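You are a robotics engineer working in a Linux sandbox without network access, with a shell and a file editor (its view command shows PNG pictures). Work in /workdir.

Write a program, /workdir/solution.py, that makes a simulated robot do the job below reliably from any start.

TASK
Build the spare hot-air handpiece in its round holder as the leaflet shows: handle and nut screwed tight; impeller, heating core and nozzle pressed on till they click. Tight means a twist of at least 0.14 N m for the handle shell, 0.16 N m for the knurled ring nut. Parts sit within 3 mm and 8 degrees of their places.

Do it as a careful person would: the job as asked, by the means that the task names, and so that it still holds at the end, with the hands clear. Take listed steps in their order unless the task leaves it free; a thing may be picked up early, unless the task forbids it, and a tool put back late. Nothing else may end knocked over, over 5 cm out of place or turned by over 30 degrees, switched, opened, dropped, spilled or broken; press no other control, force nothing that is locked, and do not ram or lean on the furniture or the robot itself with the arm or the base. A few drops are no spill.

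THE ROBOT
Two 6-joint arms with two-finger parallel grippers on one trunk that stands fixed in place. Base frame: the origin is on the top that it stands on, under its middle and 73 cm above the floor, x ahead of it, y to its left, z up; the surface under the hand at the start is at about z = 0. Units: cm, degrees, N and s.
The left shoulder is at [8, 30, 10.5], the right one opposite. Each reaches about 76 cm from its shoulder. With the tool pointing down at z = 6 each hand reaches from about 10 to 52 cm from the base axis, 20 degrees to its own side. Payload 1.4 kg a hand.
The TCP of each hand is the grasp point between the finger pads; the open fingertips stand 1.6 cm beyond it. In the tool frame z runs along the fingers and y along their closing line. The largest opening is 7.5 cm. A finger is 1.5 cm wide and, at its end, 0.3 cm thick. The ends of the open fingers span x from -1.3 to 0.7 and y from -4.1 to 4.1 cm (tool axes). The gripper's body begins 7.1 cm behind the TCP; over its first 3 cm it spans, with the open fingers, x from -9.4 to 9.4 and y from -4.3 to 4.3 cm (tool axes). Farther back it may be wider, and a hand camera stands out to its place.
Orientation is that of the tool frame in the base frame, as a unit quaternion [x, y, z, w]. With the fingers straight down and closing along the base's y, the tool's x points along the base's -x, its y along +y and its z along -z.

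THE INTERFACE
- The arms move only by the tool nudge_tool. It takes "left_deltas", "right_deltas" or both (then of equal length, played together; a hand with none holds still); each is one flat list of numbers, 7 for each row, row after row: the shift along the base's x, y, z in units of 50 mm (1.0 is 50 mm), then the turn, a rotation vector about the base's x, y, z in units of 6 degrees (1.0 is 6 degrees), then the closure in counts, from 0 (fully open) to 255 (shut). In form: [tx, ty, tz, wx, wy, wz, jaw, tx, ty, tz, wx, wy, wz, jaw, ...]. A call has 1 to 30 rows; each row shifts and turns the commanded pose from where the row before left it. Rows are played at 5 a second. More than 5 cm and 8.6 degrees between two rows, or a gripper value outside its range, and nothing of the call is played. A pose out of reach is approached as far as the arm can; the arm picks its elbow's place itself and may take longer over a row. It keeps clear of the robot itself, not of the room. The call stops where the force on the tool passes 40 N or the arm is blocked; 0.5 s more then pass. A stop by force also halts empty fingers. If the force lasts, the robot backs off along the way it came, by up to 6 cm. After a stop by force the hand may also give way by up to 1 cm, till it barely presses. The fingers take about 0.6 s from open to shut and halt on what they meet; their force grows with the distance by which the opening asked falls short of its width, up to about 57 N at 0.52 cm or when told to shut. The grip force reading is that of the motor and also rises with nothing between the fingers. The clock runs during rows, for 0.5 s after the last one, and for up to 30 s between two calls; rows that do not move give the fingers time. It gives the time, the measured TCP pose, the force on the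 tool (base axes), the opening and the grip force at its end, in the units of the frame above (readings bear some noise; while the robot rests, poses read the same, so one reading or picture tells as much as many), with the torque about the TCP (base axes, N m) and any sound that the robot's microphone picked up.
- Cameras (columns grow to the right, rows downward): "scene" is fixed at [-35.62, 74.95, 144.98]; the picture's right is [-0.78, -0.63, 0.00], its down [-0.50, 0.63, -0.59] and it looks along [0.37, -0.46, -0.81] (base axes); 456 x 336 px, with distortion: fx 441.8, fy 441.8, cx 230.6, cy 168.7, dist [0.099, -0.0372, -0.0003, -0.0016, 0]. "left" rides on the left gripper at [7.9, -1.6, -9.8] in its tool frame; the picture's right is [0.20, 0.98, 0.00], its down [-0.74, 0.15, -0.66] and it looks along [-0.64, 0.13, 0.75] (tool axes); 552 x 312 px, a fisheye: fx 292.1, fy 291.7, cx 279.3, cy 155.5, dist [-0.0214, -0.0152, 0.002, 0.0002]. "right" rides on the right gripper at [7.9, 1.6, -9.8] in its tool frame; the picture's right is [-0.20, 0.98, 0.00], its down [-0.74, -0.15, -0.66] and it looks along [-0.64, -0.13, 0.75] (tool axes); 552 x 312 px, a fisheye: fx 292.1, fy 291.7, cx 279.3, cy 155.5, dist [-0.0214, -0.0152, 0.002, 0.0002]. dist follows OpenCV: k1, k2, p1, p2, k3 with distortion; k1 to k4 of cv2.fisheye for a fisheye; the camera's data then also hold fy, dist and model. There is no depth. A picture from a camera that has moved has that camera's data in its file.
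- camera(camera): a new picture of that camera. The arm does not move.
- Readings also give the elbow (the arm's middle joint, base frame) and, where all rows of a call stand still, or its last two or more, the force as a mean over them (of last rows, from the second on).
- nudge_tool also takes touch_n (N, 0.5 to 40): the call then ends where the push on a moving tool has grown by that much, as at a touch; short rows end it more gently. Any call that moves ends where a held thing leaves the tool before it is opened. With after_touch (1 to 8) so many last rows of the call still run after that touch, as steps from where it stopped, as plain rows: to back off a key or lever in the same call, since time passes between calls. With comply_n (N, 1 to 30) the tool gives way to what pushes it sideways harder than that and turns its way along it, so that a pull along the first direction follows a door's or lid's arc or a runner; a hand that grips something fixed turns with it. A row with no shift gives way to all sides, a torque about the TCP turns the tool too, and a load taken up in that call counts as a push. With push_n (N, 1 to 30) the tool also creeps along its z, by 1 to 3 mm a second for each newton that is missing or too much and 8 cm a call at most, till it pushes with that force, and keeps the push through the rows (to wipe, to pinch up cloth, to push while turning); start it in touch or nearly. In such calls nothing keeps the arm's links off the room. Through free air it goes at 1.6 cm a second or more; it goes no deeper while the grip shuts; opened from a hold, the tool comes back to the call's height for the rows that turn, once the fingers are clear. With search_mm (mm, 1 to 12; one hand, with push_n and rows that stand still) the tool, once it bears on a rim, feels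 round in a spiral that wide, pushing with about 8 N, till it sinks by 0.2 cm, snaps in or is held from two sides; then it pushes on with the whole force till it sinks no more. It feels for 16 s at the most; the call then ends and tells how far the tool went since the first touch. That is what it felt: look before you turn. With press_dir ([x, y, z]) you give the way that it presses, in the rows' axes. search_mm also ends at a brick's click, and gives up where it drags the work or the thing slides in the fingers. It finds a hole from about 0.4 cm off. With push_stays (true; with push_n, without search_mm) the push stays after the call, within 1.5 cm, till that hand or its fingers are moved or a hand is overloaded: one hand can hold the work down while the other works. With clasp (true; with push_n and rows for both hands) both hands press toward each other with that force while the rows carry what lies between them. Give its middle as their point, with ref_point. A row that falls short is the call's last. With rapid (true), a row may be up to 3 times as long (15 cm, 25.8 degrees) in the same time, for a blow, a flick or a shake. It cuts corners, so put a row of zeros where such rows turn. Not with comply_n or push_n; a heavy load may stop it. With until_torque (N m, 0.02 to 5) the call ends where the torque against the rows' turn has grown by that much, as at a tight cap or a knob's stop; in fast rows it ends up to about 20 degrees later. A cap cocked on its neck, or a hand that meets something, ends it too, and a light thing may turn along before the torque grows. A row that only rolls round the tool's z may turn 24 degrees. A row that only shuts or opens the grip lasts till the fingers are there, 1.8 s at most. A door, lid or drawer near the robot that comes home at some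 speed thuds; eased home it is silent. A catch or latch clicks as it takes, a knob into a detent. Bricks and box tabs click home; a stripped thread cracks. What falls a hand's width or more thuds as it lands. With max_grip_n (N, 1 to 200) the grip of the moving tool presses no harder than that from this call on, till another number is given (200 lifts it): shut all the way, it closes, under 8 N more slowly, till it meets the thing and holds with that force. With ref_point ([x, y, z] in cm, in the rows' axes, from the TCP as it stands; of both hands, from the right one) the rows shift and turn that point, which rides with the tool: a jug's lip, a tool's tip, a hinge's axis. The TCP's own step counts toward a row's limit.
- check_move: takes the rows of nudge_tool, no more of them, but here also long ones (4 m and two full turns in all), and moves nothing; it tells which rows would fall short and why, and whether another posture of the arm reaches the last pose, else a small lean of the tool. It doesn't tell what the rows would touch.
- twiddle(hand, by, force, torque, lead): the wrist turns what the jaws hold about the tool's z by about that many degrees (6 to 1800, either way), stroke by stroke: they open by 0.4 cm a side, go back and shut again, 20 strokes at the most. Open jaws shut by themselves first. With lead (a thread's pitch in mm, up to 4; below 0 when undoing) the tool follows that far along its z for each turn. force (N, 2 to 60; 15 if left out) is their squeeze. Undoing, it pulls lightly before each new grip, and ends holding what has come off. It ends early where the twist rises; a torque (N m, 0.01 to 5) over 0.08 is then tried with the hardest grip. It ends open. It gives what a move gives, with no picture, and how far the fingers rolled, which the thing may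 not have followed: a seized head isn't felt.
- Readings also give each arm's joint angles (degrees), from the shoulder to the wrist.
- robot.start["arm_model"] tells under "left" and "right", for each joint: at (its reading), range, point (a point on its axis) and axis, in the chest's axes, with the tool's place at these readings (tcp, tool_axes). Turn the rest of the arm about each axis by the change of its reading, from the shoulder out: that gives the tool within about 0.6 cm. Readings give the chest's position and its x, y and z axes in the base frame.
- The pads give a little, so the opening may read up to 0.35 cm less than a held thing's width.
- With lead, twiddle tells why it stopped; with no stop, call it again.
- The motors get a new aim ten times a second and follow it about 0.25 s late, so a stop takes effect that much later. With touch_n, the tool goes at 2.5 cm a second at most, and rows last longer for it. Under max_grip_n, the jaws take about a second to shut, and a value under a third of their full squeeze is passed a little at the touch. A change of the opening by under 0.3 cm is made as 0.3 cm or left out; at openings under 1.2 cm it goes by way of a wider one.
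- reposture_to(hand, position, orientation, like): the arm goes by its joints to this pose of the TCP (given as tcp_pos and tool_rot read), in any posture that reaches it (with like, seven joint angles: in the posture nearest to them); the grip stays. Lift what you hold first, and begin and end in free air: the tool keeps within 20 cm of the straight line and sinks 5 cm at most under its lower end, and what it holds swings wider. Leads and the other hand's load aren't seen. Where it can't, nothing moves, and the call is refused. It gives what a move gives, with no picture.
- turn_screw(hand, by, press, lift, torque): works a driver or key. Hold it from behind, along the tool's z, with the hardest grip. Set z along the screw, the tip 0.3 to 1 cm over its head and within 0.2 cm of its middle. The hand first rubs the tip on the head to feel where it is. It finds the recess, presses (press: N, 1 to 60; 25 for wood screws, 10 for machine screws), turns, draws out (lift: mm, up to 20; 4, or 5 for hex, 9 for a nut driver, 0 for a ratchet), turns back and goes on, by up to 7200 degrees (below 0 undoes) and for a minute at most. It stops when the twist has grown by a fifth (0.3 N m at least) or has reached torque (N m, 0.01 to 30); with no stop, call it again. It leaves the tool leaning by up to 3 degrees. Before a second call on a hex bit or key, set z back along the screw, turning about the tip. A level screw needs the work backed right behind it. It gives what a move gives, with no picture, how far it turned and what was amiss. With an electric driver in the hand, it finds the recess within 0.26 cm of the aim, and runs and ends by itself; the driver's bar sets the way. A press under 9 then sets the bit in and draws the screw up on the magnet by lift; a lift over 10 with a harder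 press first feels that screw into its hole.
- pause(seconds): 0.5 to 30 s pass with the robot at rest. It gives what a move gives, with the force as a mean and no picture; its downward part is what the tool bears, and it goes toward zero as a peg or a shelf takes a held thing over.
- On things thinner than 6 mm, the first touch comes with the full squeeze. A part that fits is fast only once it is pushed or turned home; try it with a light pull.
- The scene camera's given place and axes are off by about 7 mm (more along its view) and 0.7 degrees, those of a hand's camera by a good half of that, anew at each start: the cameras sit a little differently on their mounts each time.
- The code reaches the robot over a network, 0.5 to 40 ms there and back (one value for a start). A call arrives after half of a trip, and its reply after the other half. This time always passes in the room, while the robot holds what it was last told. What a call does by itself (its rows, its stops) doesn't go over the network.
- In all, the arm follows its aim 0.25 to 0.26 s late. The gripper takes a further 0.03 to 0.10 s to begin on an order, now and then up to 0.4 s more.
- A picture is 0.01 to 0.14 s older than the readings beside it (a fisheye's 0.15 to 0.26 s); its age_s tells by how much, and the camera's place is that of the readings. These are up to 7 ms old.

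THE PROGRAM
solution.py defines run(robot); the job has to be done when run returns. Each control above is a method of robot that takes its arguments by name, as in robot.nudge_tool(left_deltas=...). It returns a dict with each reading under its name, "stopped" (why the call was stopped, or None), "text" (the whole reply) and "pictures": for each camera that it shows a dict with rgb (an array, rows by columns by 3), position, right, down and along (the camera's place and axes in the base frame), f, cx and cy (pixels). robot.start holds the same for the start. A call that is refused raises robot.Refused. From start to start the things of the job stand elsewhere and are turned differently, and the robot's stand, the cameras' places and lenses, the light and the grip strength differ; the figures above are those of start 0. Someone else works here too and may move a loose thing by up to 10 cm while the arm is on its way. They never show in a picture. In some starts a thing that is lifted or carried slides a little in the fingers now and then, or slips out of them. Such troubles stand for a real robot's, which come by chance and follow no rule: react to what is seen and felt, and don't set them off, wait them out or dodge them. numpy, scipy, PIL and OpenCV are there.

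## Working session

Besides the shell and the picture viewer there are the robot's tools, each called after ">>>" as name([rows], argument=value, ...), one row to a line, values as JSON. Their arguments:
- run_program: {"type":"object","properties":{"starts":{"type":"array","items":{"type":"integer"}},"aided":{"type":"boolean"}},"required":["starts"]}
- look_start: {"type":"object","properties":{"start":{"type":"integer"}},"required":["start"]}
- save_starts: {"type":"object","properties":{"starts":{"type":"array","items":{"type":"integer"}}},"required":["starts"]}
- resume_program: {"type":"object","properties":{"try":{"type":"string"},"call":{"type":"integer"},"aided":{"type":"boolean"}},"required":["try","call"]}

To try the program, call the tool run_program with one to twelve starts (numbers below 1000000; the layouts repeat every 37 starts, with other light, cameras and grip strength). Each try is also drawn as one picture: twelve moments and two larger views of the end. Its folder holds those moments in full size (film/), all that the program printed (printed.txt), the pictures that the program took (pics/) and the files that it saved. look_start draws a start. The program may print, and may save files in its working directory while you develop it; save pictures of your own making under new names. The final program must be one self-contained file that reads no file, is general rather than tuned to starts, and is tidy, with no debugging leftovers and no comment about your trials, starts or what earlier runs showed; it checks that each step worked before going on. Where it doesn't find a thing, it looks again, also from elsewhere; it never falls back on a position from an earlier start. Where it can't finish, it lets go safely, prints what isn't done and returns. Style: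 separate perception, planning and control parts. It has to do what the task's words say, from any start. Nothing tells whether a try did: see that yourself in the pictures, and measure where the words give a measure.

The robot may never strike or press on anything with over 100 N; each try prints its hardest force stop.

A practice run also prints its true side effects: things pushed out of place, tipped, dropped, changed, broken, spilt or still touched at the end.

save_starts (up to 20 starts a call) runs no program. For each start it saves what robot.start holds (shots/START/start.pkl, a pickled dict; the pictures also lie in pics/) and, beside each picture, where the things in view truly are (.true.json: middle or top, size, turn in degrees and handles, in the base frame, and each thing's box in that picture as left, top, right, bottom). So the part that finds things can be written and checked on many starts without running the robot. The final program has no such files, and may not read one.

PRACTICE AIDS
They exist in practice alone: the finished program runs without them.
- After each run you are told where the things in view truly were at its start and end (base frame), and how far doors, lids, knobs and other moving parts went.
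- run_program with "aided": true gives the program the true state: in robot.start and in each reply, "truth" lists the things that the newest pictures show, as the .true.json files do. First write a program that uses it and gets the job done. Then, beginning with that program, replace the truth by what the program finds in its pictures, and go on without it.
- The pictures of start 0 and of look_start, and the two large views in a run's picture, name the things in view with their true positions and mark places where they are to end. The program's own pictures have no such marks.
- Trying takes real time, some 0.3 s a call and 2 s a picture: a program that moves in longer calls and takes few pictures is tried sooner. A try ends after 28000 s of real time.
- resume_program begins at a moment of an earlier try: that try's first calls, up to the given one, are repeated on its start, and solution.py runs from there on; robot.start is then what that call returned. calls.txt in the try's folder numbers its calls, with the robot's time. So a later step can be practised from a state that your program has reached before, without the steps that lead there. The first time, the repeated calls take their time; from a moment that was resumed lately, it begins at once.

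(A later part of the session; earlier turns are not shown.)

```bash
cd /workdir; sed -n 1,290p src/d_planning.py
```

```text
# ======================================================================================================================
# Planning: the leaflet's steps, grips, viewpoints and routes
# ======================================================================================================================

# Heights of a part's foot: at its mouth it begins to slide on or into its guide, at its rest it stops by itself,
# and at its seat it is home.
Step = namedtuple("Step", "name guide mouth rest seat finish")
STEPS = [
    Step("drum", "holder", 2.8, 0.8, 0.8, None),
    Step("motor", "drum", 2.3, 1.2, 1.2, None),
    Step("damper", "motor", 5.2, 2.2, 2.2, None),
    Step("impeller", "motor", 6.4, 5.42, 5.3, "click"),
    Step("handle", "drum", 4.8, 4.35, 3.85, "screw"),
    Step("sleeve", "handle", 16.05, 8.42, 8.42, None),
    Step("trim", "handle", 16.05, 13.42, 13.42, None),
    Step("core", "handle", 16.95, 16.2, 16.05, "click"),
    Step("mica", "core", 22.45, 17.05, 17.05, None),
    Step("barrel", "mica", 22.05, 16.05, 16.05, None),
    Step("insulator", "barrel", 23.45, 16.3, 16.3, None),
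    Step("nut", "barrel", 23.45, 15.45, 14.97, "screw"),
    Step("guard", "barrel", 23.45, 17.68, 17.68, None),
    Step("nozzle", "barrel", 23.45, 23.2, 22.8, "click"),
]
# The stretch of each part's height where the pads may take it.
WALLS = {"drum": (0, 3.15), "motor": (0, 3.95), "damper": (0, 2.8), "impeller": (0, 1.4), "handle": (4.8, 12.1),
         "sleeve": (0, 5), "trim": (0, 1.2), "core": (1.1, 6.3), "mica": (0, 5), "barrel": (0.3, 7.4),
         "insulator": (0, 0.8), "nut": (0, 2.45), "guard": (0, 3.2), "nozzle": (0, 1.35)}
SPINS = make_pose(rotation=about(2, np.arange(24) * 15 * DEG))
SKEWS, ROLLS = np.array([0, 16, -16, 32, -32, 46, -46]) * DEG, np.array([0, 7.5]) * DEG
JOINT_ROOM, FINGER_ROOM, BACK_OFF, HOVER = 4 * DEG, 0.8, 5.0, 1.0

LONGEST_LEVER, REGRIP_COST, RELAY_COST = 14, 9, 8


# An arm, its grip, how it comes at the part, and where it brings it. early is None for a relay on the bench,
# else how far above its rest on the stack the part is let go.
Transfer = namedtuple("Transfer", "cost side grip skew gap goal early")


def width_of(name):
    return 2 * SHAPES[name].radius_at(np.mean(WALLS[name]) - 0.1, np.mean(WALLS[name]) + 0.1)


def open_gap(name, room=FINGER_ROOM):
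    return min(width_of(name) + 2 * room, OPEN_GAP)


class World:
    """All that the arms must keep clear of: the bench, the fixtures, the loose parts and what is built so far."""

    def __init__(self):
        self.loose, self.built, self.fixtures = {}, {}, []

    @property
    def bodies(self):
        return list(self.built.values()) + list(self.loose.values())

    @property
    def top(self):
        return max(body.at(body.shape.height)[2] for body in self.built.values())

    def build(self, step, height):
        """Notes that the step's part is on the stack with its foot at this height."""
        guide = self.built[step.guide]
        body = Body(step.name, make_pose(np.r_[guide.foot[:2], height], self.built["holder"].pose[:3, :3]))
        self.built[step.name] = body.expect([0.03, 0.03, 0.04], 0.25 * DEG, 2 * DEG if step.name == "drum" else 1e-3, parent=guide)
        return body

    def distance(self, points, without=(), horizon=3.0):
        """How far points are from the nearest thing; beyond the horizon, things are not looked for."""
        flat = points.reshape(-1, 3)
        columns, distance = flat.T.copy(), np.minimum(flat[:, 2], horizon)
        low, high = columns.min(1) - horizon, columns.max(1) + horizon
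        for thing in [body for body in self.bodies if body.name not in without] + self.fixtures:
            first, last = thing.bounds
            if (first < high).all() and (last > low).all():
                near = np.flatnonzero((columns[1] > first[1] - horizon) & (columns[1] < last[1] + horizon))
                for i in (0, 2):
                    near = near[np.abs(columns[i, near] - (first[i] + last[i]) / 2) < (last[i] - first[i]) / 2 + horizon]
                distance[near] = np.minimum(distance[near], thing.distance(flat[near]))
        return distance.reshape(points.shape[:-1])


class Skin:
    """Points on a hand, in tool axes, in patches; each patch needs a least room."""

    def __init__(self, side, gap):
        pieces = [(to_world(frame, hull.skin), need) for frame in finger_frames(gap)
                  for hull, need in ((FINGER_TIP, 0.12), (FINGER_ROOT, 0.3))]
        pieces += [(hull.skin, 0.7) for hull in (HAND_BODY, HAND_WRIST, CAMERA_STALK, CAMERA_HEAD[side])]
        patches = []
        while pieces:
            points, need = pieces.pop()
            if len(points) > 16:
                pieces += [(half, need) for half in np.array_split(points[points[:, np.ptp(points, axis=0).argmax()].argsort()], 2)]
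            else:
                spans = np.linalg.norm(points[:, None] - points, axis=2).max(1)
                patches.append((np.resize(points, (16, 3)), need, points[spans.argmin()], spans.min()))
        self.points, self.needs, self.middles, self.radii = (np.array(column) for column in zip(*patches))

    def room(self, world, tools, least, enough, without=()):
        """The room at each patch for many tool poses: exact between least and enough, if no other patch has less."""
        apart = world.distance(to_world(tools, self.middles), without, (self.radii + enough).max())
        unsure = (apart - self.radii < enough) & (apart >= least).all(1, keepdims=True)
        pose, patch = np.nonzero(unsure)
        if len(pose):
            apart[unsure] = world.distance(to_world(tools[pose], self.points[patch]), without, np.max(enough)).min(1)
        return np.minimum(apart, enough)


@functools.lru_cache(None)
def hand_skin(side, gap):
    return Skin(side, gap)


def link_spheres(frames):
    """The middles of spheres (of LINK_RADIUS) along the upper arm, the forearm and the wrist."""
    joints = frames[..., 1:5, :3, 3]
    share = np.linspace(0, 1, 6)[1:, None]
    return np.concatenate([joints[..., i:i + 1, :] * (1 - share) + joints[..., i + 1:i + 2, :] * share for i in range(3)], -2)


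def hand_spheres(tools, side):
    y = CAMERA_MOUNT[side][1, 3]
    return to_world(tools, np.array([(-4.4, 0, -18), (-4.4, 0, -13), (8, y, -10.6), (3, 0, -11), (-1, 0, 0)] + [
        (x, s * y, z) for x, y, z in ((-1.5, 2.8, -8), (-7, 2.8, -8), (-2, 3, -3.5), (0, 2, 0)) for s in (1, -1)]))


def arm_spheres(calibration, q):
    frames = calibration.frames(q)
    return np.concatenate([link_spheres(frames), hand_spheres(frames[..., 6, :, :], calibration.side)], -2)


LINK_RADIUS = 3.6


def arms_apart(spheres, other):
    """The room between an arm (many postures) and the spheres of the other arm."""
    squares = (spheres ** 2).sum(-1)[..., None] + (other ** 2).sum(-1) - 2 * spheres @ other.T
    return np.sqrt(np.maximum(squares.min((-1, -2)), 0)) - 2 * LINK_RADIUS


def body_room(calibration, q, tools):
    """How much nearer the hand could come to its own base, upper arm or trunk before the robot holds it back."""
    base, spheres = calibration.chain.base, hand_spheres(tools, calibration.side)
    room = np.minimum(spheres[..., 0].min(1) - 2, 3.0)
    near = np.linalg.norm(spheres - base - 10 * EZ, axis=2).min(1) < 19
    points = to_world(tools[near], hand_skin(calibration.side, OPEN_GAP).points[:, ::3].reshape(-1, 3))
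    shoulder, elbow = np.moveaxis(calibration.chain.frames(q[near])[:, 1:3, None, :3, 3], 1, 0)
    along = np.clip(((points - shoulder) * unit(elbow - shoulder)).sum(2, keepdims=True), 0, None)
    from_arm = np.linalg.norm(points - shoulder - along * unit(elbow - shoulder), axis=2) - 4.4
    from_base = Block(make_pose(base), (0, 6, 3)).distance(points) - 5.2
    room[near] = np.minimum(room[near], np.minimum(from_arm, from_base).min(1))
    return room


def posture_cost(calibration, tools):
    """What it costs to hold these tool poses: infinite out of reach, little with all joints far from their ends."""
    q = calibration.solve(tools)
    room = np.minimum(calibration.chain.room(q), 78 * DEG - np.abs(q[:, 4]))
    near = np.full(len(q), -1.0)
    near[room > JOINT_ROOM] = body_room(calibration, q[room > JOINT_ROOM], tools[room > JOINT_ROOM])
    cost = (np.maximum(16 * DEG - room, 0) / (8 * DEG)) ** 2 + (q[:, 4] / (50 * DEG)) ** 2 + (q[:, 5] / (140 * DEG)) ** 2
    return np.where(near > 0, cost + 2 * np.maximum(1.8 - near, 0) ** 2, np.inf)


def press_cost(calibration, tools):
    """What it costs to press straight down in these poses: infinite where the wrist would give way too far."""
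    chain, q = calibration.chain, calibration.solve(tools)
    levers = chain.levers(q, EZ)
    at_wrist = np.linalg.norm(levers[..., 3:], axis=-1)
    possible = (chain.room(q + 26 * levers / chain.STIFFNESS) > DEG) & (at_wrist < LONGEST_LEVER)
    return np.where(possible, 15 * chain.softness(q, EZ), np.inf)


def crowding_cost(world, side, tools, gap, without):
    """What it costs to have the hand at these poses: infinite in touch with something, nothing in the open."""
    skin = hand_skin(side, round(gap, 1))
    ratio = (skin.room(world, tools, skin.needs, 3 * skin.needs, without) / skin.needs).min(1)
    return np.where(ratio >= 1, 0.6 * (3 - ratio) ** 2, np.inf)


def backed_off(tools, distance):
    return shifted(tools, -distance * tools[..., :3, 2])


def on_finger(points, margin):
    """Whether points (tool axes), seen along the closing line, lie within the fingers' outline grown by margin."""
    x, z = points[..., 0], points[..., 2]
    return (z < 1.56 + margin) & (x < 0.58 + margin) & (x > -0.67 - 0.855 * (1.55 - z) - 1.3 * margin)


@functools.lru_cache(None)
def grips_of(name):
    """Tool poses in the part's frame that pinch its wall, and their costs: less for a longer line of contact."""
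    shape, (low, high) = Shape(PROFILES[name]), WALLS[name]
    wall = np.arange(low + 0.025, high, 0.05)[:, None] * EZ
    wider = [(x * np.sqrt(r * r - width_of(name) ** 2 / 4), 0, h) for h in np.arange(0, shape.height, 0.1)
             for r in [shape.radius_at(h - 0.05, h + 0.05)] if r > width_of(name) / 2 + 0.15 for x in (-1, 0, 1)]
    heights = np.arange(high - 0.6, max(low - 1.0, -0.1), -0.4 if high - low < 3.5 else -0.8)
    pitches, depths = np.r_[0:91:10, 105, 120, 140], np.linspace(0.5, 1.25, 2 if high - low > 1.3 else 4)
    hand = hand_skin("left", round(open_gap(name), 1))
    grips, costs = [], []
    for pitch, height, depth in itertools.product(np.unique([pitches, -pitches]), heights, depths):
        grip = make_pose(rotation=about(1, -pitch * DEG) @ TOOL_DOWN) @ make_pose(-depth * EZ)
        grip = shifted(grip, (height - to_world(grip, FINGER_TIP.corners[:2])[:, 2].min()) * EZ)
        lines = [to_local(grip, wall + error * EX) for error in (-0.15, 0.15)]
        contact = 0.05 * min((on_finger(line, 0) & (line[:, 2] > -1)).sum() for line in lines)
        clear = not (wider and on_finger(to_local(grip, np.array(wider)), 0.3).any())
        if contact >= 0.3 and clear and (shape.distance(to_world(grip, hand.points)).T > 1.3 * hand.needs).all():
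            grips.append(grip)
            costs.append(3 * max(1.5 - contact, 0) ** 2 + 0.3 * abs(pitch) / 90)
    return np.array(grips), np.array(costs)


def path_cost(world, calibration, mask, stations, without=()):
    """The cost of passing these (tool poses, opening) stations, for the entries of the mask; no opening: reach only."""
    posture, crowding = np.where(mask, 0.0, np.inf), np.zeros(mask.shape)
    for tools, gap in stations:
        left = np.isfinite(posture + crowding)
        posture[left] = np.maximum(posture[left], posture_cost(calibration, tools[left]))
        left = np.isfinite(posture + crowding)
        if gap is not None and left.any():
            crowding[left] = np.maximum(crowding[left], crowding_cost(world, calibration.side, tools[left], gap, without))
    return posture + crowding


def bench_costs(world, calibration, name, tools, gap, mask=True):
    """The cost of taking a part from the bench, or setting it down, at each of these tool poses."""
    mask = mask & (tools[..., 2, 2] < -0.5) & (np.abs(tools[..., 2, 1]) < 0.3)
    stations = [(tools, gap), (backed_off(tools, 2), gap), (backed_off(tools, BACK_OFF), gap), (shifted(tools, 4 * EZ), None)]
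    return path_cost(world, calibration, mask, stations, [name]) + 6 * tools[..., 2, 1] ** 2


def skewed(tools, skew):
    """Tool poses turned about the upright through their fingertips. Closing there turns a lying part into the grip."""
    tips = backed_off(tools, -0.8)[..., :3, 3]
    return make_pose(tips, about(2, skew)) @ make_pose(-tips) @ tools


def pick_costs(world, calibration, body, mask):
    """For each grip and spin, the cost of taking a part from the bench, and the (skew, roll, opening) to come at it with."""
    name, lying = body.name, abs(body.axis[2]) < 0.6
    ways, costs = [], []
    for skew, roll, room in itertools.product(SKEWS if lying else [0], ROLLS if lying else [0], (FINGER_ROOM, 0.5)):
        gap = min(open_gap(name, room) / np.cos(skew) + 2.5 * abs(np.tan(skew)), OPEN_GAP)
        extra = 12 * (skew != 0) + 20 * abs(skew) + 3 * (roll != 0) + 12 * (FINGER_ROOM - room)
        tools = skewed(body.pose @ make_pose(rotation=about(2, roll)) @ SPINS @ grips_of(name)[0][:, None], skew)
        costs.append(extra + bench_costs(world, calibration, name, tools, gap, mask & (np.min(costs or [np.inf], 0) > extra + 2)))
        ways.append((skew, roll, gap))
    return np.min(costs, 0), np.array(ways)[np.argmin(costs, 0)]


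def rest_pose(world, step):
    return shifted(world.built["holder"].pose, step.rest * EZ)


def place_costs(world, calibration, step, mask):
    """For each grip and spin, the cost of putting the part on the stack, and how far above its rest it is let go."""
    width = width_of(step.name)
    tools = rest_pose(world, step) @ SPINS @ grips_of(step.name)[0][:, None]
    pressing = np.zeros(tools.shape[:2])
    if step.finish == "click":
        pressing = np.minimum(press_cost(calibration, tools), REGRIP_COST if step.mouth - step.rest > 0.5 else np.inf)
    above = shifted(tools, (world.top + HOVER - step.rest) * EZ)
    base = path_cost(world, calibration, mask & np.isfinite(pressing), [(above, width), (shifted(above, 0.7 * EZ), None)],
                     without=[step.name])
    best, early = np.full(base.shape, np.inf), np.zeros(base.shape)
    for height in [h for h in (0, 0.3, 0.6, 1.0, 1.5, 2.5, 3.5) if h < 0.7 * (step.mouth - step.rest)]:
        low, gap = shifted(tools, height * EZ), open_gap(step.name, 0.45)
        stations = [(low, width), (low, gap), (backed_off(low, 2), gap), (backed_off(low, BACK_OFF), gap),
                    (shifted(low, (above - low)[..., :3, 3] / 2), width)]
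        cost = 2.5 * height + np.maximum(base, path_cost(world, calibration, best > base + 2.5 * height, stations,
                                                         without=[step.name]))
        early, best = np.where(cost < best, height, early), np.minimum(cost, best)
    return best + pressing, early


def free_spots(world, name, count=4):
    """Places on the bench near the holder where there is room to set a part down."""
    holder = world.built["holder"].foot
    grid = holder + box_corners(np.arange(-19, 12, 2), np.arange(-26, 27, 2), [0])
    room = [np.hypot(*(grid - body.middle)[:, :2].T) - body.shape.reach for body in world.bodies if body.name != name]
    room = np.min(room + [block.distance(grid + h * EZ) - 1 for block in world.fixtures for h in (2, 10)], 0)
    worth = np.minimum(room, 9) - 0.12 * np.linalg.norm(grid - holder * (0.9, 0.5, 0), axis=1)
    worth[room < SHAPES[name].reach + 1] = -np.inf
    spots = []
    while len(spots) < count and np.isfinite(worth.max()):
```

```bash
cd /workdir; sed -n 290,520p src/d_planning.py; cat src/e_control.py
```

```text
    while len(spots) < count and np.isfinite(worth.max()):
        spots.append(grid[worth.argmax()])
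        worth[np.linalg.norm(grid - spots[-1], axis=1) < 10] = -np.inf
    return spots


class Relay:
    """A part set down on a free spot, standing or lying, so that it can be taken again with another grip or hand."""

    def __init__(self, world, calibrations, name, spot, lying):
        grips, index = grips_of(name)[0], np.arange(len(SPINS))
        self.columns = (index[:, None] * (not lying) + index) % len(SPINS)
        settled = [resting(name, lying_tilt(name)) @ SPINS[roll] for roll in (0, 12)] if lying else [np.eye(4)]
        leaning = [resting(name, lean * DEG) for lean in (10, -10, 20, -20, 30, -30)] if name == "nozzle" and not lying else []
        self.poses, self.costs = {}, {}
        for move, choices in (("take", settled), ("put", settled + leaning)):
            steepness = np.minimum(-(np.array(choices) @ grips[:, None])[..., 2, 2], 0.75)
            self.poses[move] = make_pose(spot) @ SPINS @ np.array(choices)[steepness.argmax(1), None]
            self.costs[move] = self.costs["take"] if move == "put" and not leaning else {
                side: bench_costs(world, calibration, name, self.poses[move] @ grips[:, None], open_gap(name))
                for side, calibration in calibrations.items()}

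    def pose(self, grip, spin, end):
        return self.poses["put"][grip, self.columns[spin, end]]

    def by_heading(self, move, side):
        """Costs by grip, by the grip's spin on the part, and by the part's heading on the spot."""
        return self.costs[move][side][:, self.columns]

    def onward(self, ahead):
        """From what lies ahead of each grip and spin once the part is taken again, the same for setting it down here."""
        taken = np.min([(self.by_heading("take", side) + costs[..., None]).min((0, 1)) for side, costs in ahead.items()], 0)
        return {side: self.by_heading("put", side) + taken + RELAY_COST for side in ahead}


class Transfers:
    """The search for a loose part's next move. With a generator the costs are shaken, to avoid a move that went wrong."""

    def __init__(self, world, calibrations, name, generator=None):
        self.world, self.calibrations, self.name = world, calibrations, name
        self.grips, self.grip_costs = grips_of(name)
        self.clear = np.abs(SPINS[:, 1, 0]) < (0.72 if name == "drum" else 2)
        self.shake = 0 if generator is None else generator.uniform(0, 4, (len(self.grips), len(SPINS)))
        self.picks = {side: pick_costs(world, calibration, world.loose[name], self.clear)
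                      for side, calibration in calibrations.items()}
        self.ahead = dict.fromkeys(calibrations, np.inf)
        self.best = Transfer(np.inf, *[None] * 6)

    def consider(self, side, costs, goal, early=None):
        """Takes in the costs, by grip, spin and heading, of what may follow a pick; goal gives the part's pose for them."""
        picks, ways = self.picks[side]
        self.ahead[side] = np.minimum(self.ahead[side], costs.min(2) + self.grip_costs[:, None])
        total = (picks + self.shake + self.grip_costs[:, None])[..., None] + costs
        grip, spin, end = np.unravel_index(total.argmin(), total.shape)
        if total[grip, spin, end] < self.best.cost:
            skew, roll, gap = ways[grip, spin]
            spun = make_pose(rotation=about(2, roll)) @ SPINS[spin]
            self.best = Transfer(total[grip, spin, end], side, spun @ self.grips[grip], skew, gap,
                                 goal(grip, spin, end) @ inverse(spun), None if early is None else early[grip, end])

    def consider_stack(self, step, within_reach):
        """Considers the grips that can, or those that cannot, be had on the part as it lies."""
        for side, calibration in self.calibrations.items():
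            grips = np.isfinite(self.picks[side][0]).any(1) == within_reach
            places, early = place_costs(self.world, calibration, step, grips[:, None] & self.clear)
            self.consider(side, np.where(np.eye(len(SPINS)) + (self.name != "drum"), places[:, None], np.inf),
                          lambda grip, spin, end: rest_pose(self.world, step) @ SPINS[end], early)

    def consider_relays(self, relays):
        for relay, onward in [(relay, relay.onward(self.ahead)) for relay in relays]:
            for side, costs in onward.items():
                self.consider(side, costs, relay.pose)

    def relays(self, lying):
        return [Relay(self.world, self.calibrations, self.name, spot, lying) for spot in free_spots(self.world, self.name)]

    def to_stack(self, step):
        """The move to the stack, or to the first of up to two relays that open a way there."""
        self.consider_stack(step, True)
        if self.best.cost > RELAY_COST + 7:
            self.consider_stack(step, False)
            relays = self.relays(False)
            self.consider_relays(relays)
            if self.best.cost > 2 * RELAY_COST + 7:
                self.consider_relays(relays + self.relays(True))
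        return self.best

    def aside(self):
        """The move to any free spot."""
        self.ahead = dict.fromkeys(self.ahead, np.zeros((len(self.grips), len(SPINS))))
        self.consider_relays(self.relays(abs(self.world.loose[self.name].axis[2]) < 0.6))
        return self.best


def plan_strokes(world, calibrations, body):
    """How to screw a part on: the cost, the arm, and its tool poses in the part's frame from a stroke's start to its end."""
    grips, grip_costs = grips_of(body.name)
    tools, gap, plans = body.pose @ SPINS @ grips[:, None], open_gap(body.name, 0.55), []
    for side, calibration in calibrations.items():
        stations = [(shifted(tools, -0.3 * EZ), gap), (backed_off(tools, 2), gap), (backed_off(tools, BACK_OFF), gap)]
        costs = path_cost(world, calibration, tools[..., 2, 2] < -0.2, stations, [body.name])
        for count in range(3, 10):
            spans = (np.arange(len(SPINS))[:, None] - np.arange(count)) % len(SPINS)
            rolls = np.abs(np.diff(calibration.solve(tools)[..., 5][:, spans], axis=2)).max(2)
            total = np.where(rolls < 1, costs[:, spans].mean(2) + grip_costs[:, None] + 24 / count, np.inf)
            grip, first = np.unravel_index(total.argmin(), total.shape)
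            plans.append((total[grip, first], side, SPINS[spans[first]] @ grips[grip]))
    return min(plans, key=lambda plan: plan[0])


def plan_press(world, calibrations, body):
    """How to press a part home with a stiff arm: the cost, the arm, and its tool pose in the part's frame."""
    grips, grip_costs = grips_of(body.name)
    tools, gap, plans = body.pose @ SPINS @ grips[:, None], open_gap(body.name, 0.55), []
    for side, calibration in calibrations.items():
        stations = [(shifted(tools, -0.2 * EZ), gap), (backed_off(tools, 2), gap), (backed_off(tools, 3.5), gap)]
        costs = path_cost(world, calibration, tools[..., 2, 2] < -0.2, stations, [body.name])
        total = costs + grip_costs[:, None] + press_cost(calibration, tools)
        grip, spin = np.unravel_index(total.argmin(), total.shape)
        plans.append((total[grip, spin], side, SPINS[spin] @ grips[grip]))
    return min(plans, key=lambda plan: plan[0])


def viewpoints(calibration, target, distances, elevations):
    """Reachable tool poses whose camera has the target in the clear part of its picture, with their costs and eyes."""
    grid = np.array(list(itertools.product(np.arange(24) * 15, elevations, np.arange(18) * 20, (-22, 0, 22)))) * DEG
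    toward = about(2, grid[:, 0]) @ about(1, np.pi / 2 + grid[:, 1])
    rotation = toward @ about(2, grid[:, 2]) @ about(0, -9 * DEG) @ about(1, grid[:, 3])
    cameras = np.concatenate([make_pose(target - d * toward[:, :, 2], rotation) for d in distances])
    tools = cameras @ inverse(calibration.mount)
    cost = posture_cost(calibration, tools) + 0.2 * np.tile(grid[:, 3] != 0, len(distances))
    reachable = np.isfinite(cost)
    return tools[reachable], cost[reachable], cameras[reachable, :3, 3]


def room_for(world, calibration, q, gap, other, load=None):
    """The room round an arm in these postures: from the things, from the other arm's spheres, and round its load."""
    frames = calibration.frames(q)
    tools, links = frames[:, 6], link_spheres(frames)
    room = hand_skin(calibration.side, round(gap, 1)).room(world, tools, 0, 3.5).min(1)
    room = np.minimum(room, world.distance(links[:, 2:], horizon=7).min(1) - LINK_RADIUS + 1)
    if load is not None:
        room = np.minimum(room, world.distance(to_world(tools, load), horizon=3.5).min(1))
    room = np.minimum(room, body_room(calibration, q, tools) + 2.0)
    return np.minimum(room, arms_apart(np.concatenate([links, hand_spheres(tools, calibration.side)], 1), other) - 1)


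JOINT_LEVERS = np.array([40, 35, 30, 24, 20, 13.0])


def way(a, b):
    return np.linalg.norm((b - a) * JOINT_LEVERS, axis=-1)


def between(a, b, spacing):
    return a + (b - a) * np.linspace(0, 1, int(way(a, b) / spacing) + 2)[:, None]


def via_postures(calibration, start, goal, count, generator):
    """Postures that a route may pass: its ends and blends of them, raised, drawn in or backed off."""
    share = generator.choice([0.0, 1.0, 0.25, 0.5, 0.75], (count, 1), p=[0.29, 0.29, 0.14, 0.14, 0.14])
    tools = calibration.tool(start + share * (goal - start))
    outward = unit((tools[:, :3, 3] - calibration.chain.base) * (1, 1, 0))
    size, up, out, back, lean = generator.uniform((0.1, -3, -20, 0, -0.4), (1, 22, 6, 10, 0.8), (count, 5)).T[..., None]
    shift = up * EZ + out * outward - back * tools[:, :3, 2] + generator.normal(0, 5, (count, 1)) * np.cross(EZ, outward)
    q = calibration.solve(make_pose(tools[:, :3, 3] + size * shift, turn(size * lean * np.cross(outward, EZ)) @ tools[:, :3, :3]))
    return q[(calibration.chain.room(q) > JOINT_ROOM) & (np.abs(q[:, 4]) < 75 * DEG)]


def plan_route(room, calibration, start, goal):
    """Corners, in joint angles, of a free route; near its ends it may be as close to things as the ends are."""
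    ends, generator = np.array([start, goal]), np.random.default_rng(0)
    end_room = np.minimum(room(ends) - 0.25, 2.0)

    def free(q):
        return room(q) > np.minimum((end_room + 0.12 * way(q[:, None], ends)).min(1), margin)

    def open_way(a, b):
        return free(between(a, b, 1.5)).all()

    trees = [[[start]], [[goal]]]
    for count, margin in ((150, 2.5), (300, 2.0), (600, 1.3)):
        if open_way(start, goal):
            return ends
        vias = via_postures(calibration, start, goal, count, generator)
        for via in sorted(vias[free(vias)], key=lambda q: way(start, q) + way(q, goal)):
            reached = []
            for tree in trees:
                branches = tree[:1] + sorted(tree[1:], key=lambda branch: way(branch[-1], via))[:2]
                reached += next(([branch + [via]] for branch in branches if open_way(branch[-1], via)), [])
                tree += reached[-1:] if reached and reached[-1][0] is tree[0][0] else []
            if len(reached) == 2:
                rest, corners = reached[0][1:] + reached[1][-2::-1], [start]
                while rest:
                    last = next(i for i in reversed(range(len(rest))) if i == 0 or open_way(corners[-1], rest[i]))
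                    corners, rest = corners + [rest[last]], rest[last + 1:]
                return np.array(corners)
    return None


def plan_view(world, calibration, q_now, gap, target, others, hands=(), across=None, distances=(17, 21, 26, 31, 37),
              elevations=(5, 18, 32, 46)):
    """Postures, best first, from which an arm's camera sees the target.

    others are spheres to keep clear of, hands the (tool, opening, side) of a hand that may hide the target,
    and across is a direction that the line of sight should be square to.
    """
    tools, cost, eyes = viewpoints(calibration, target, distances, elevations)
    sight, q = unit(target - eyes), calibration.solve(tools)
    cost = cost + np.linalg.norm(target - eyes, axis=1) / 7 + way(q_now, q) / 100
    if across is not None:
        cost = cost + 7 * (sight @ unit(across)) ** 2
    order = np.argsort(cost)[:1500]
    order = order[room_for(world, calibration, q[order], gap, others) > 3.2][:60]
    ring = target + 1.2 * np.vstack([heading(np.arange(6) * np.pi / 3) + h * EZ for h in (-0.5, 0.5)])
    for i in order:
        hidden = hand_hides(tools[i], gap, eyes[i], ring, 0.1)
        for tool, opening, side in hands:
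            hidden |= hand_hides(tool, opening, eyes[i], ring, 0.1, side)
        cost[i] += 6 * hidden.mean()
    return q[order[np.argsort(cost[order])]]


def parked(calibration):
    """The posture of an arm that is not needed: drawn in, high, and turned a little outward."""
    outward = np.sign(calibration.chain.base[1]) * 20 * DEG
    return calibration.solve(make_pose(calibration.chain.base + 21 * heading(outward) + 20 * EZ,
                                       about(2, outward) @ about(1, -22 * DEG) @ TOOL_DOWN))


# ======================================================================================================================
# Control: the arms, and the job done with them
# ======================================================================================================================

class Setback(Exception):
    """A move or a step did not turn out as planned."""


class Arm:
    """One arm: its newest readings, and moves that aim at true poses."""

    BACKLASH = np.array([0.12, 0, 0, 0.05, 0.04, 0]) * DEG

    def __init__(self, rig, side):
        self.rig, self.side = rig, side
        chain = Chain(rig.robot.start["arm_model"][side], np.array([0, 0, rig.robot.start["chest position"][2]]))
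        self.chain, self.calibration = chain, Calibration(chain, side)
        self.motors, self.command, self.slack, self.jaw = None, None, np.zeros(6), 0.0
        self.held = self.grip = self.free_lead = None

    def read(self, reply):
        rotation = Rotation.from_quat(reply[self.side + "_tool_rot"]).as_matrix()
        self.reading = make_pose(reply[self.side + "_tcp_pos"], rotation)
        self.passes(self.chain.solve(self.reading))
        self.gap = reply[self.side + "_finger_gap"]
        self.force, self.torque = (np.array(reply[self.side + key]) for key in ("_contact_force", "_wrist_torque"))

    def passes(self, motors):
        """The joints trail their motors by the backlash, on the side that they came from."""
        if self.motors is not None:
            self.slack = np.clip(self.slack - (motors - self.motors), -self.BACKLASH, self.BACKLASH)
        self.motors = motors

    @property
    def q(self):
        return self.motors + self.slack

    @property
    def tool(self):
        return self.calibration.tool(self.q)

    @property
    def lead(self):
        """How far the command is ahead of the motors: the joints are springs, so this is what pushes."""
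        return self.command - self.motors

    @property
    def load(self):
        """The pose of the held part."""
        return self.tool @ inverse(self.grip)

    @property
    def push(self):
        """The force with which the fingertips press down, counted from the last tare."""
        return (self.lead - self.free_lead) @ self.chain.levers(self.motors, EZ) / self.chain.softness(self.motors, EZ)

    def tare(self):
        self.free_lead = self.lead

    def lead_for(self, push):
        """The further lead that makes the fingertips press straight down with this force."""
        return push * self.chain.levers(self.motors, EZ) / self.chain.STIFFNESS

    def relax(self):
        """Takes off whatever push has built up since the last tare."""
        count = int(np.linalg.norm((self.lead - self.free_lead) * JOINT_LEVERS) / 1.5) + 1
        self.play([self.motors] * count, rests=1, lead=self.free_lead)

    def play(self, postures, rests=0, lead=None, **options):
        """Plays one row for each posture, then so many rows at rest. The lead stays, or changes evenly to a new one."""
        leads = np.linspace(self.lead, self.lead if lead is None else lead, len(postures) + 1)[1:]
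        commands = np.vstack([self.command, np.reshape(postures, (-1, 6)) + leads])
        commands = np.vstack([commands] + [commands[-1]] * rests)
        poses = self.chain.tool(commands)
        twists = [twist_between(a, b) for a, b in zip(poses, poses[1:])]
        for first in range(0, len(twists), 30):
            rows = [float(x) for twist in twists[first:first + 30] for x in (*twist[:3] / 5, *twist[3:] / (6 * DEG), self.jaw)]
            for posture in postures[first:first + 30][:-1]:
                self.passes(posture)
            reply = self.rig.call("nudge_tool", **{self.side + "_deltas": rows}, **options)
            self.command = self.motors if reply["stopped"] else commands[min(first + 30, len(twists))]
            if reply["stopped"]:
                break
        return reply

    def follow(self, corners, speed=1.0):
        """Moves through these postures in free air, starting and ending gently."""
        dense = np.vstack([between(a, b, 0.3) for a, b in zip([self.motors] + list(corners[1:-1]), corners[1:])])
        tools = self.chain.tool(dense)
        turns = np.linalg.norm(tools[1:, :3, :3] - tools[:-1, :3, :3], axis=(1, 2)) / np.sqrt(2)
        steps = np.maximum(np.linalg.norm(np.diff(tools[:, :3, 3], axis=0), axis=1) / 4.0, turns / (7.5 * DEG))
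        length = np.r_[0, np.cumsum(steps + 1e-6)] / speed
        count = int(length[-1]) + 3
        pace = np.minimum(np.minimum(np.arange(count), np.arange(count)[::-1]) + 1, 3)
        stations = np.cumsum(pace) / pace.sum() * length[-1]
        reply = self.play(np.stack([np.interp(stations, length, joint) for joint in dense.T], 1))
        if reply["stopped"]:
            raise Setback(f"the {self.side} arm was stopped on its way: {reply['stopped']}")

    def trace(self, tools, **options):
        """Moves the tool through these true poses, one a row."""
        postures = self.calibration.solve(np.array(tools)) - self.calibration.solve(self.tool) + self.motors
        if self.chain.room(postures).min() < min(0.5 * DEG, self.chain.room(self.motors) - 0.5 * DEG):
            raise Setback(f"a pose is out of the {self.side} arm's reach")
        return self.play(postures, **options)

    def slide(self, tool, step=1.5, **options):
        """Moves the tool straight to a true pose, by at most step a row."""
        start = self.tool
        twist = twist_between(start, tool)
        count = int(max(np.linalg.norm(twist[:3]) / step, np.linalg.norm(twist[3:]) / (5 * DEG))) + 1
        return self.trace([nudged(start, twist * (i + 1) / count) for i in range(count)], **options)

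    def circle(self, centre, angle, **options):
        """Takes the tool round an upright axis."""
        angles = np.linspace(0, angle, int(abs(angle) / (7 * DEG)) + 2)[1:]
        return self.trace(make_pose(centre, about(2, angles)) @ make_pose(-centre) @ self.tool, **options)

    def settle(self, tool, tolerance=0.1, point=np.zeros(3), tries=8):
        """Corrects the pose until a point (tool axes) is within the tolerance of its place; height counts half."""
        for _ in range(tries):
            now = self.tool
            miss = (to_world(tool, point) - to_world(now, point))[0] * (1, 1, 0.5)
            if np.linalg.norm(miss) < tolerance and np.linalg.norm(twist_between(now, tool)[3:]) < 0.5 * DEG + 4 * DEG * tolerance:
                return True
            if self.slide(tool)["stopped"]:
                break
        return False

    def open_to(self, gap):
        self.jaw = float(np.clip(255 * (1 - gap / OPEN_GAP), 0, 255))
        return self.play([], rests=2)

    def shut(self, force):
        self.jaw = 255.0
        return self.play([], rests=4, max_grip_n=force)


class Rig:
    """The robot: its two arms, their cameras, and the calls that reach it."""

    def __init__(self, robot):
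        self.robot, self.sounds = robot, []
        self.arms = {side: Arm(self, side) for side in SIDES}
        for arm in self.arms.values():
            arm.read(robot.start)
            arm.command = arm.motors
            arm.tare()
        self.calibrations = {side: arm.calibration for side, arm in self.arms.items()}

    def call(self, control, **arguments):
        reply = getattr(self.robot, control)(**arguments)
        for arm in self.arms.values():
            arm.read(reply)
        self.sounds += [line for line in reply["text"].splitlines() if line.startswith("heard")]
        return reply

    def other(self, arm):
        return self.arms[SIDES[arm.side == SIDES[0]]]

    def picture(self, arm):
        other = self.other(arm)
        data = self.robot.camera(camera=arm.side)["pictures"][arm.side]
        return Picture(data, arm.calibration, arm.gap, arm.slack, (other.calibration, other.q, other.gap))
```

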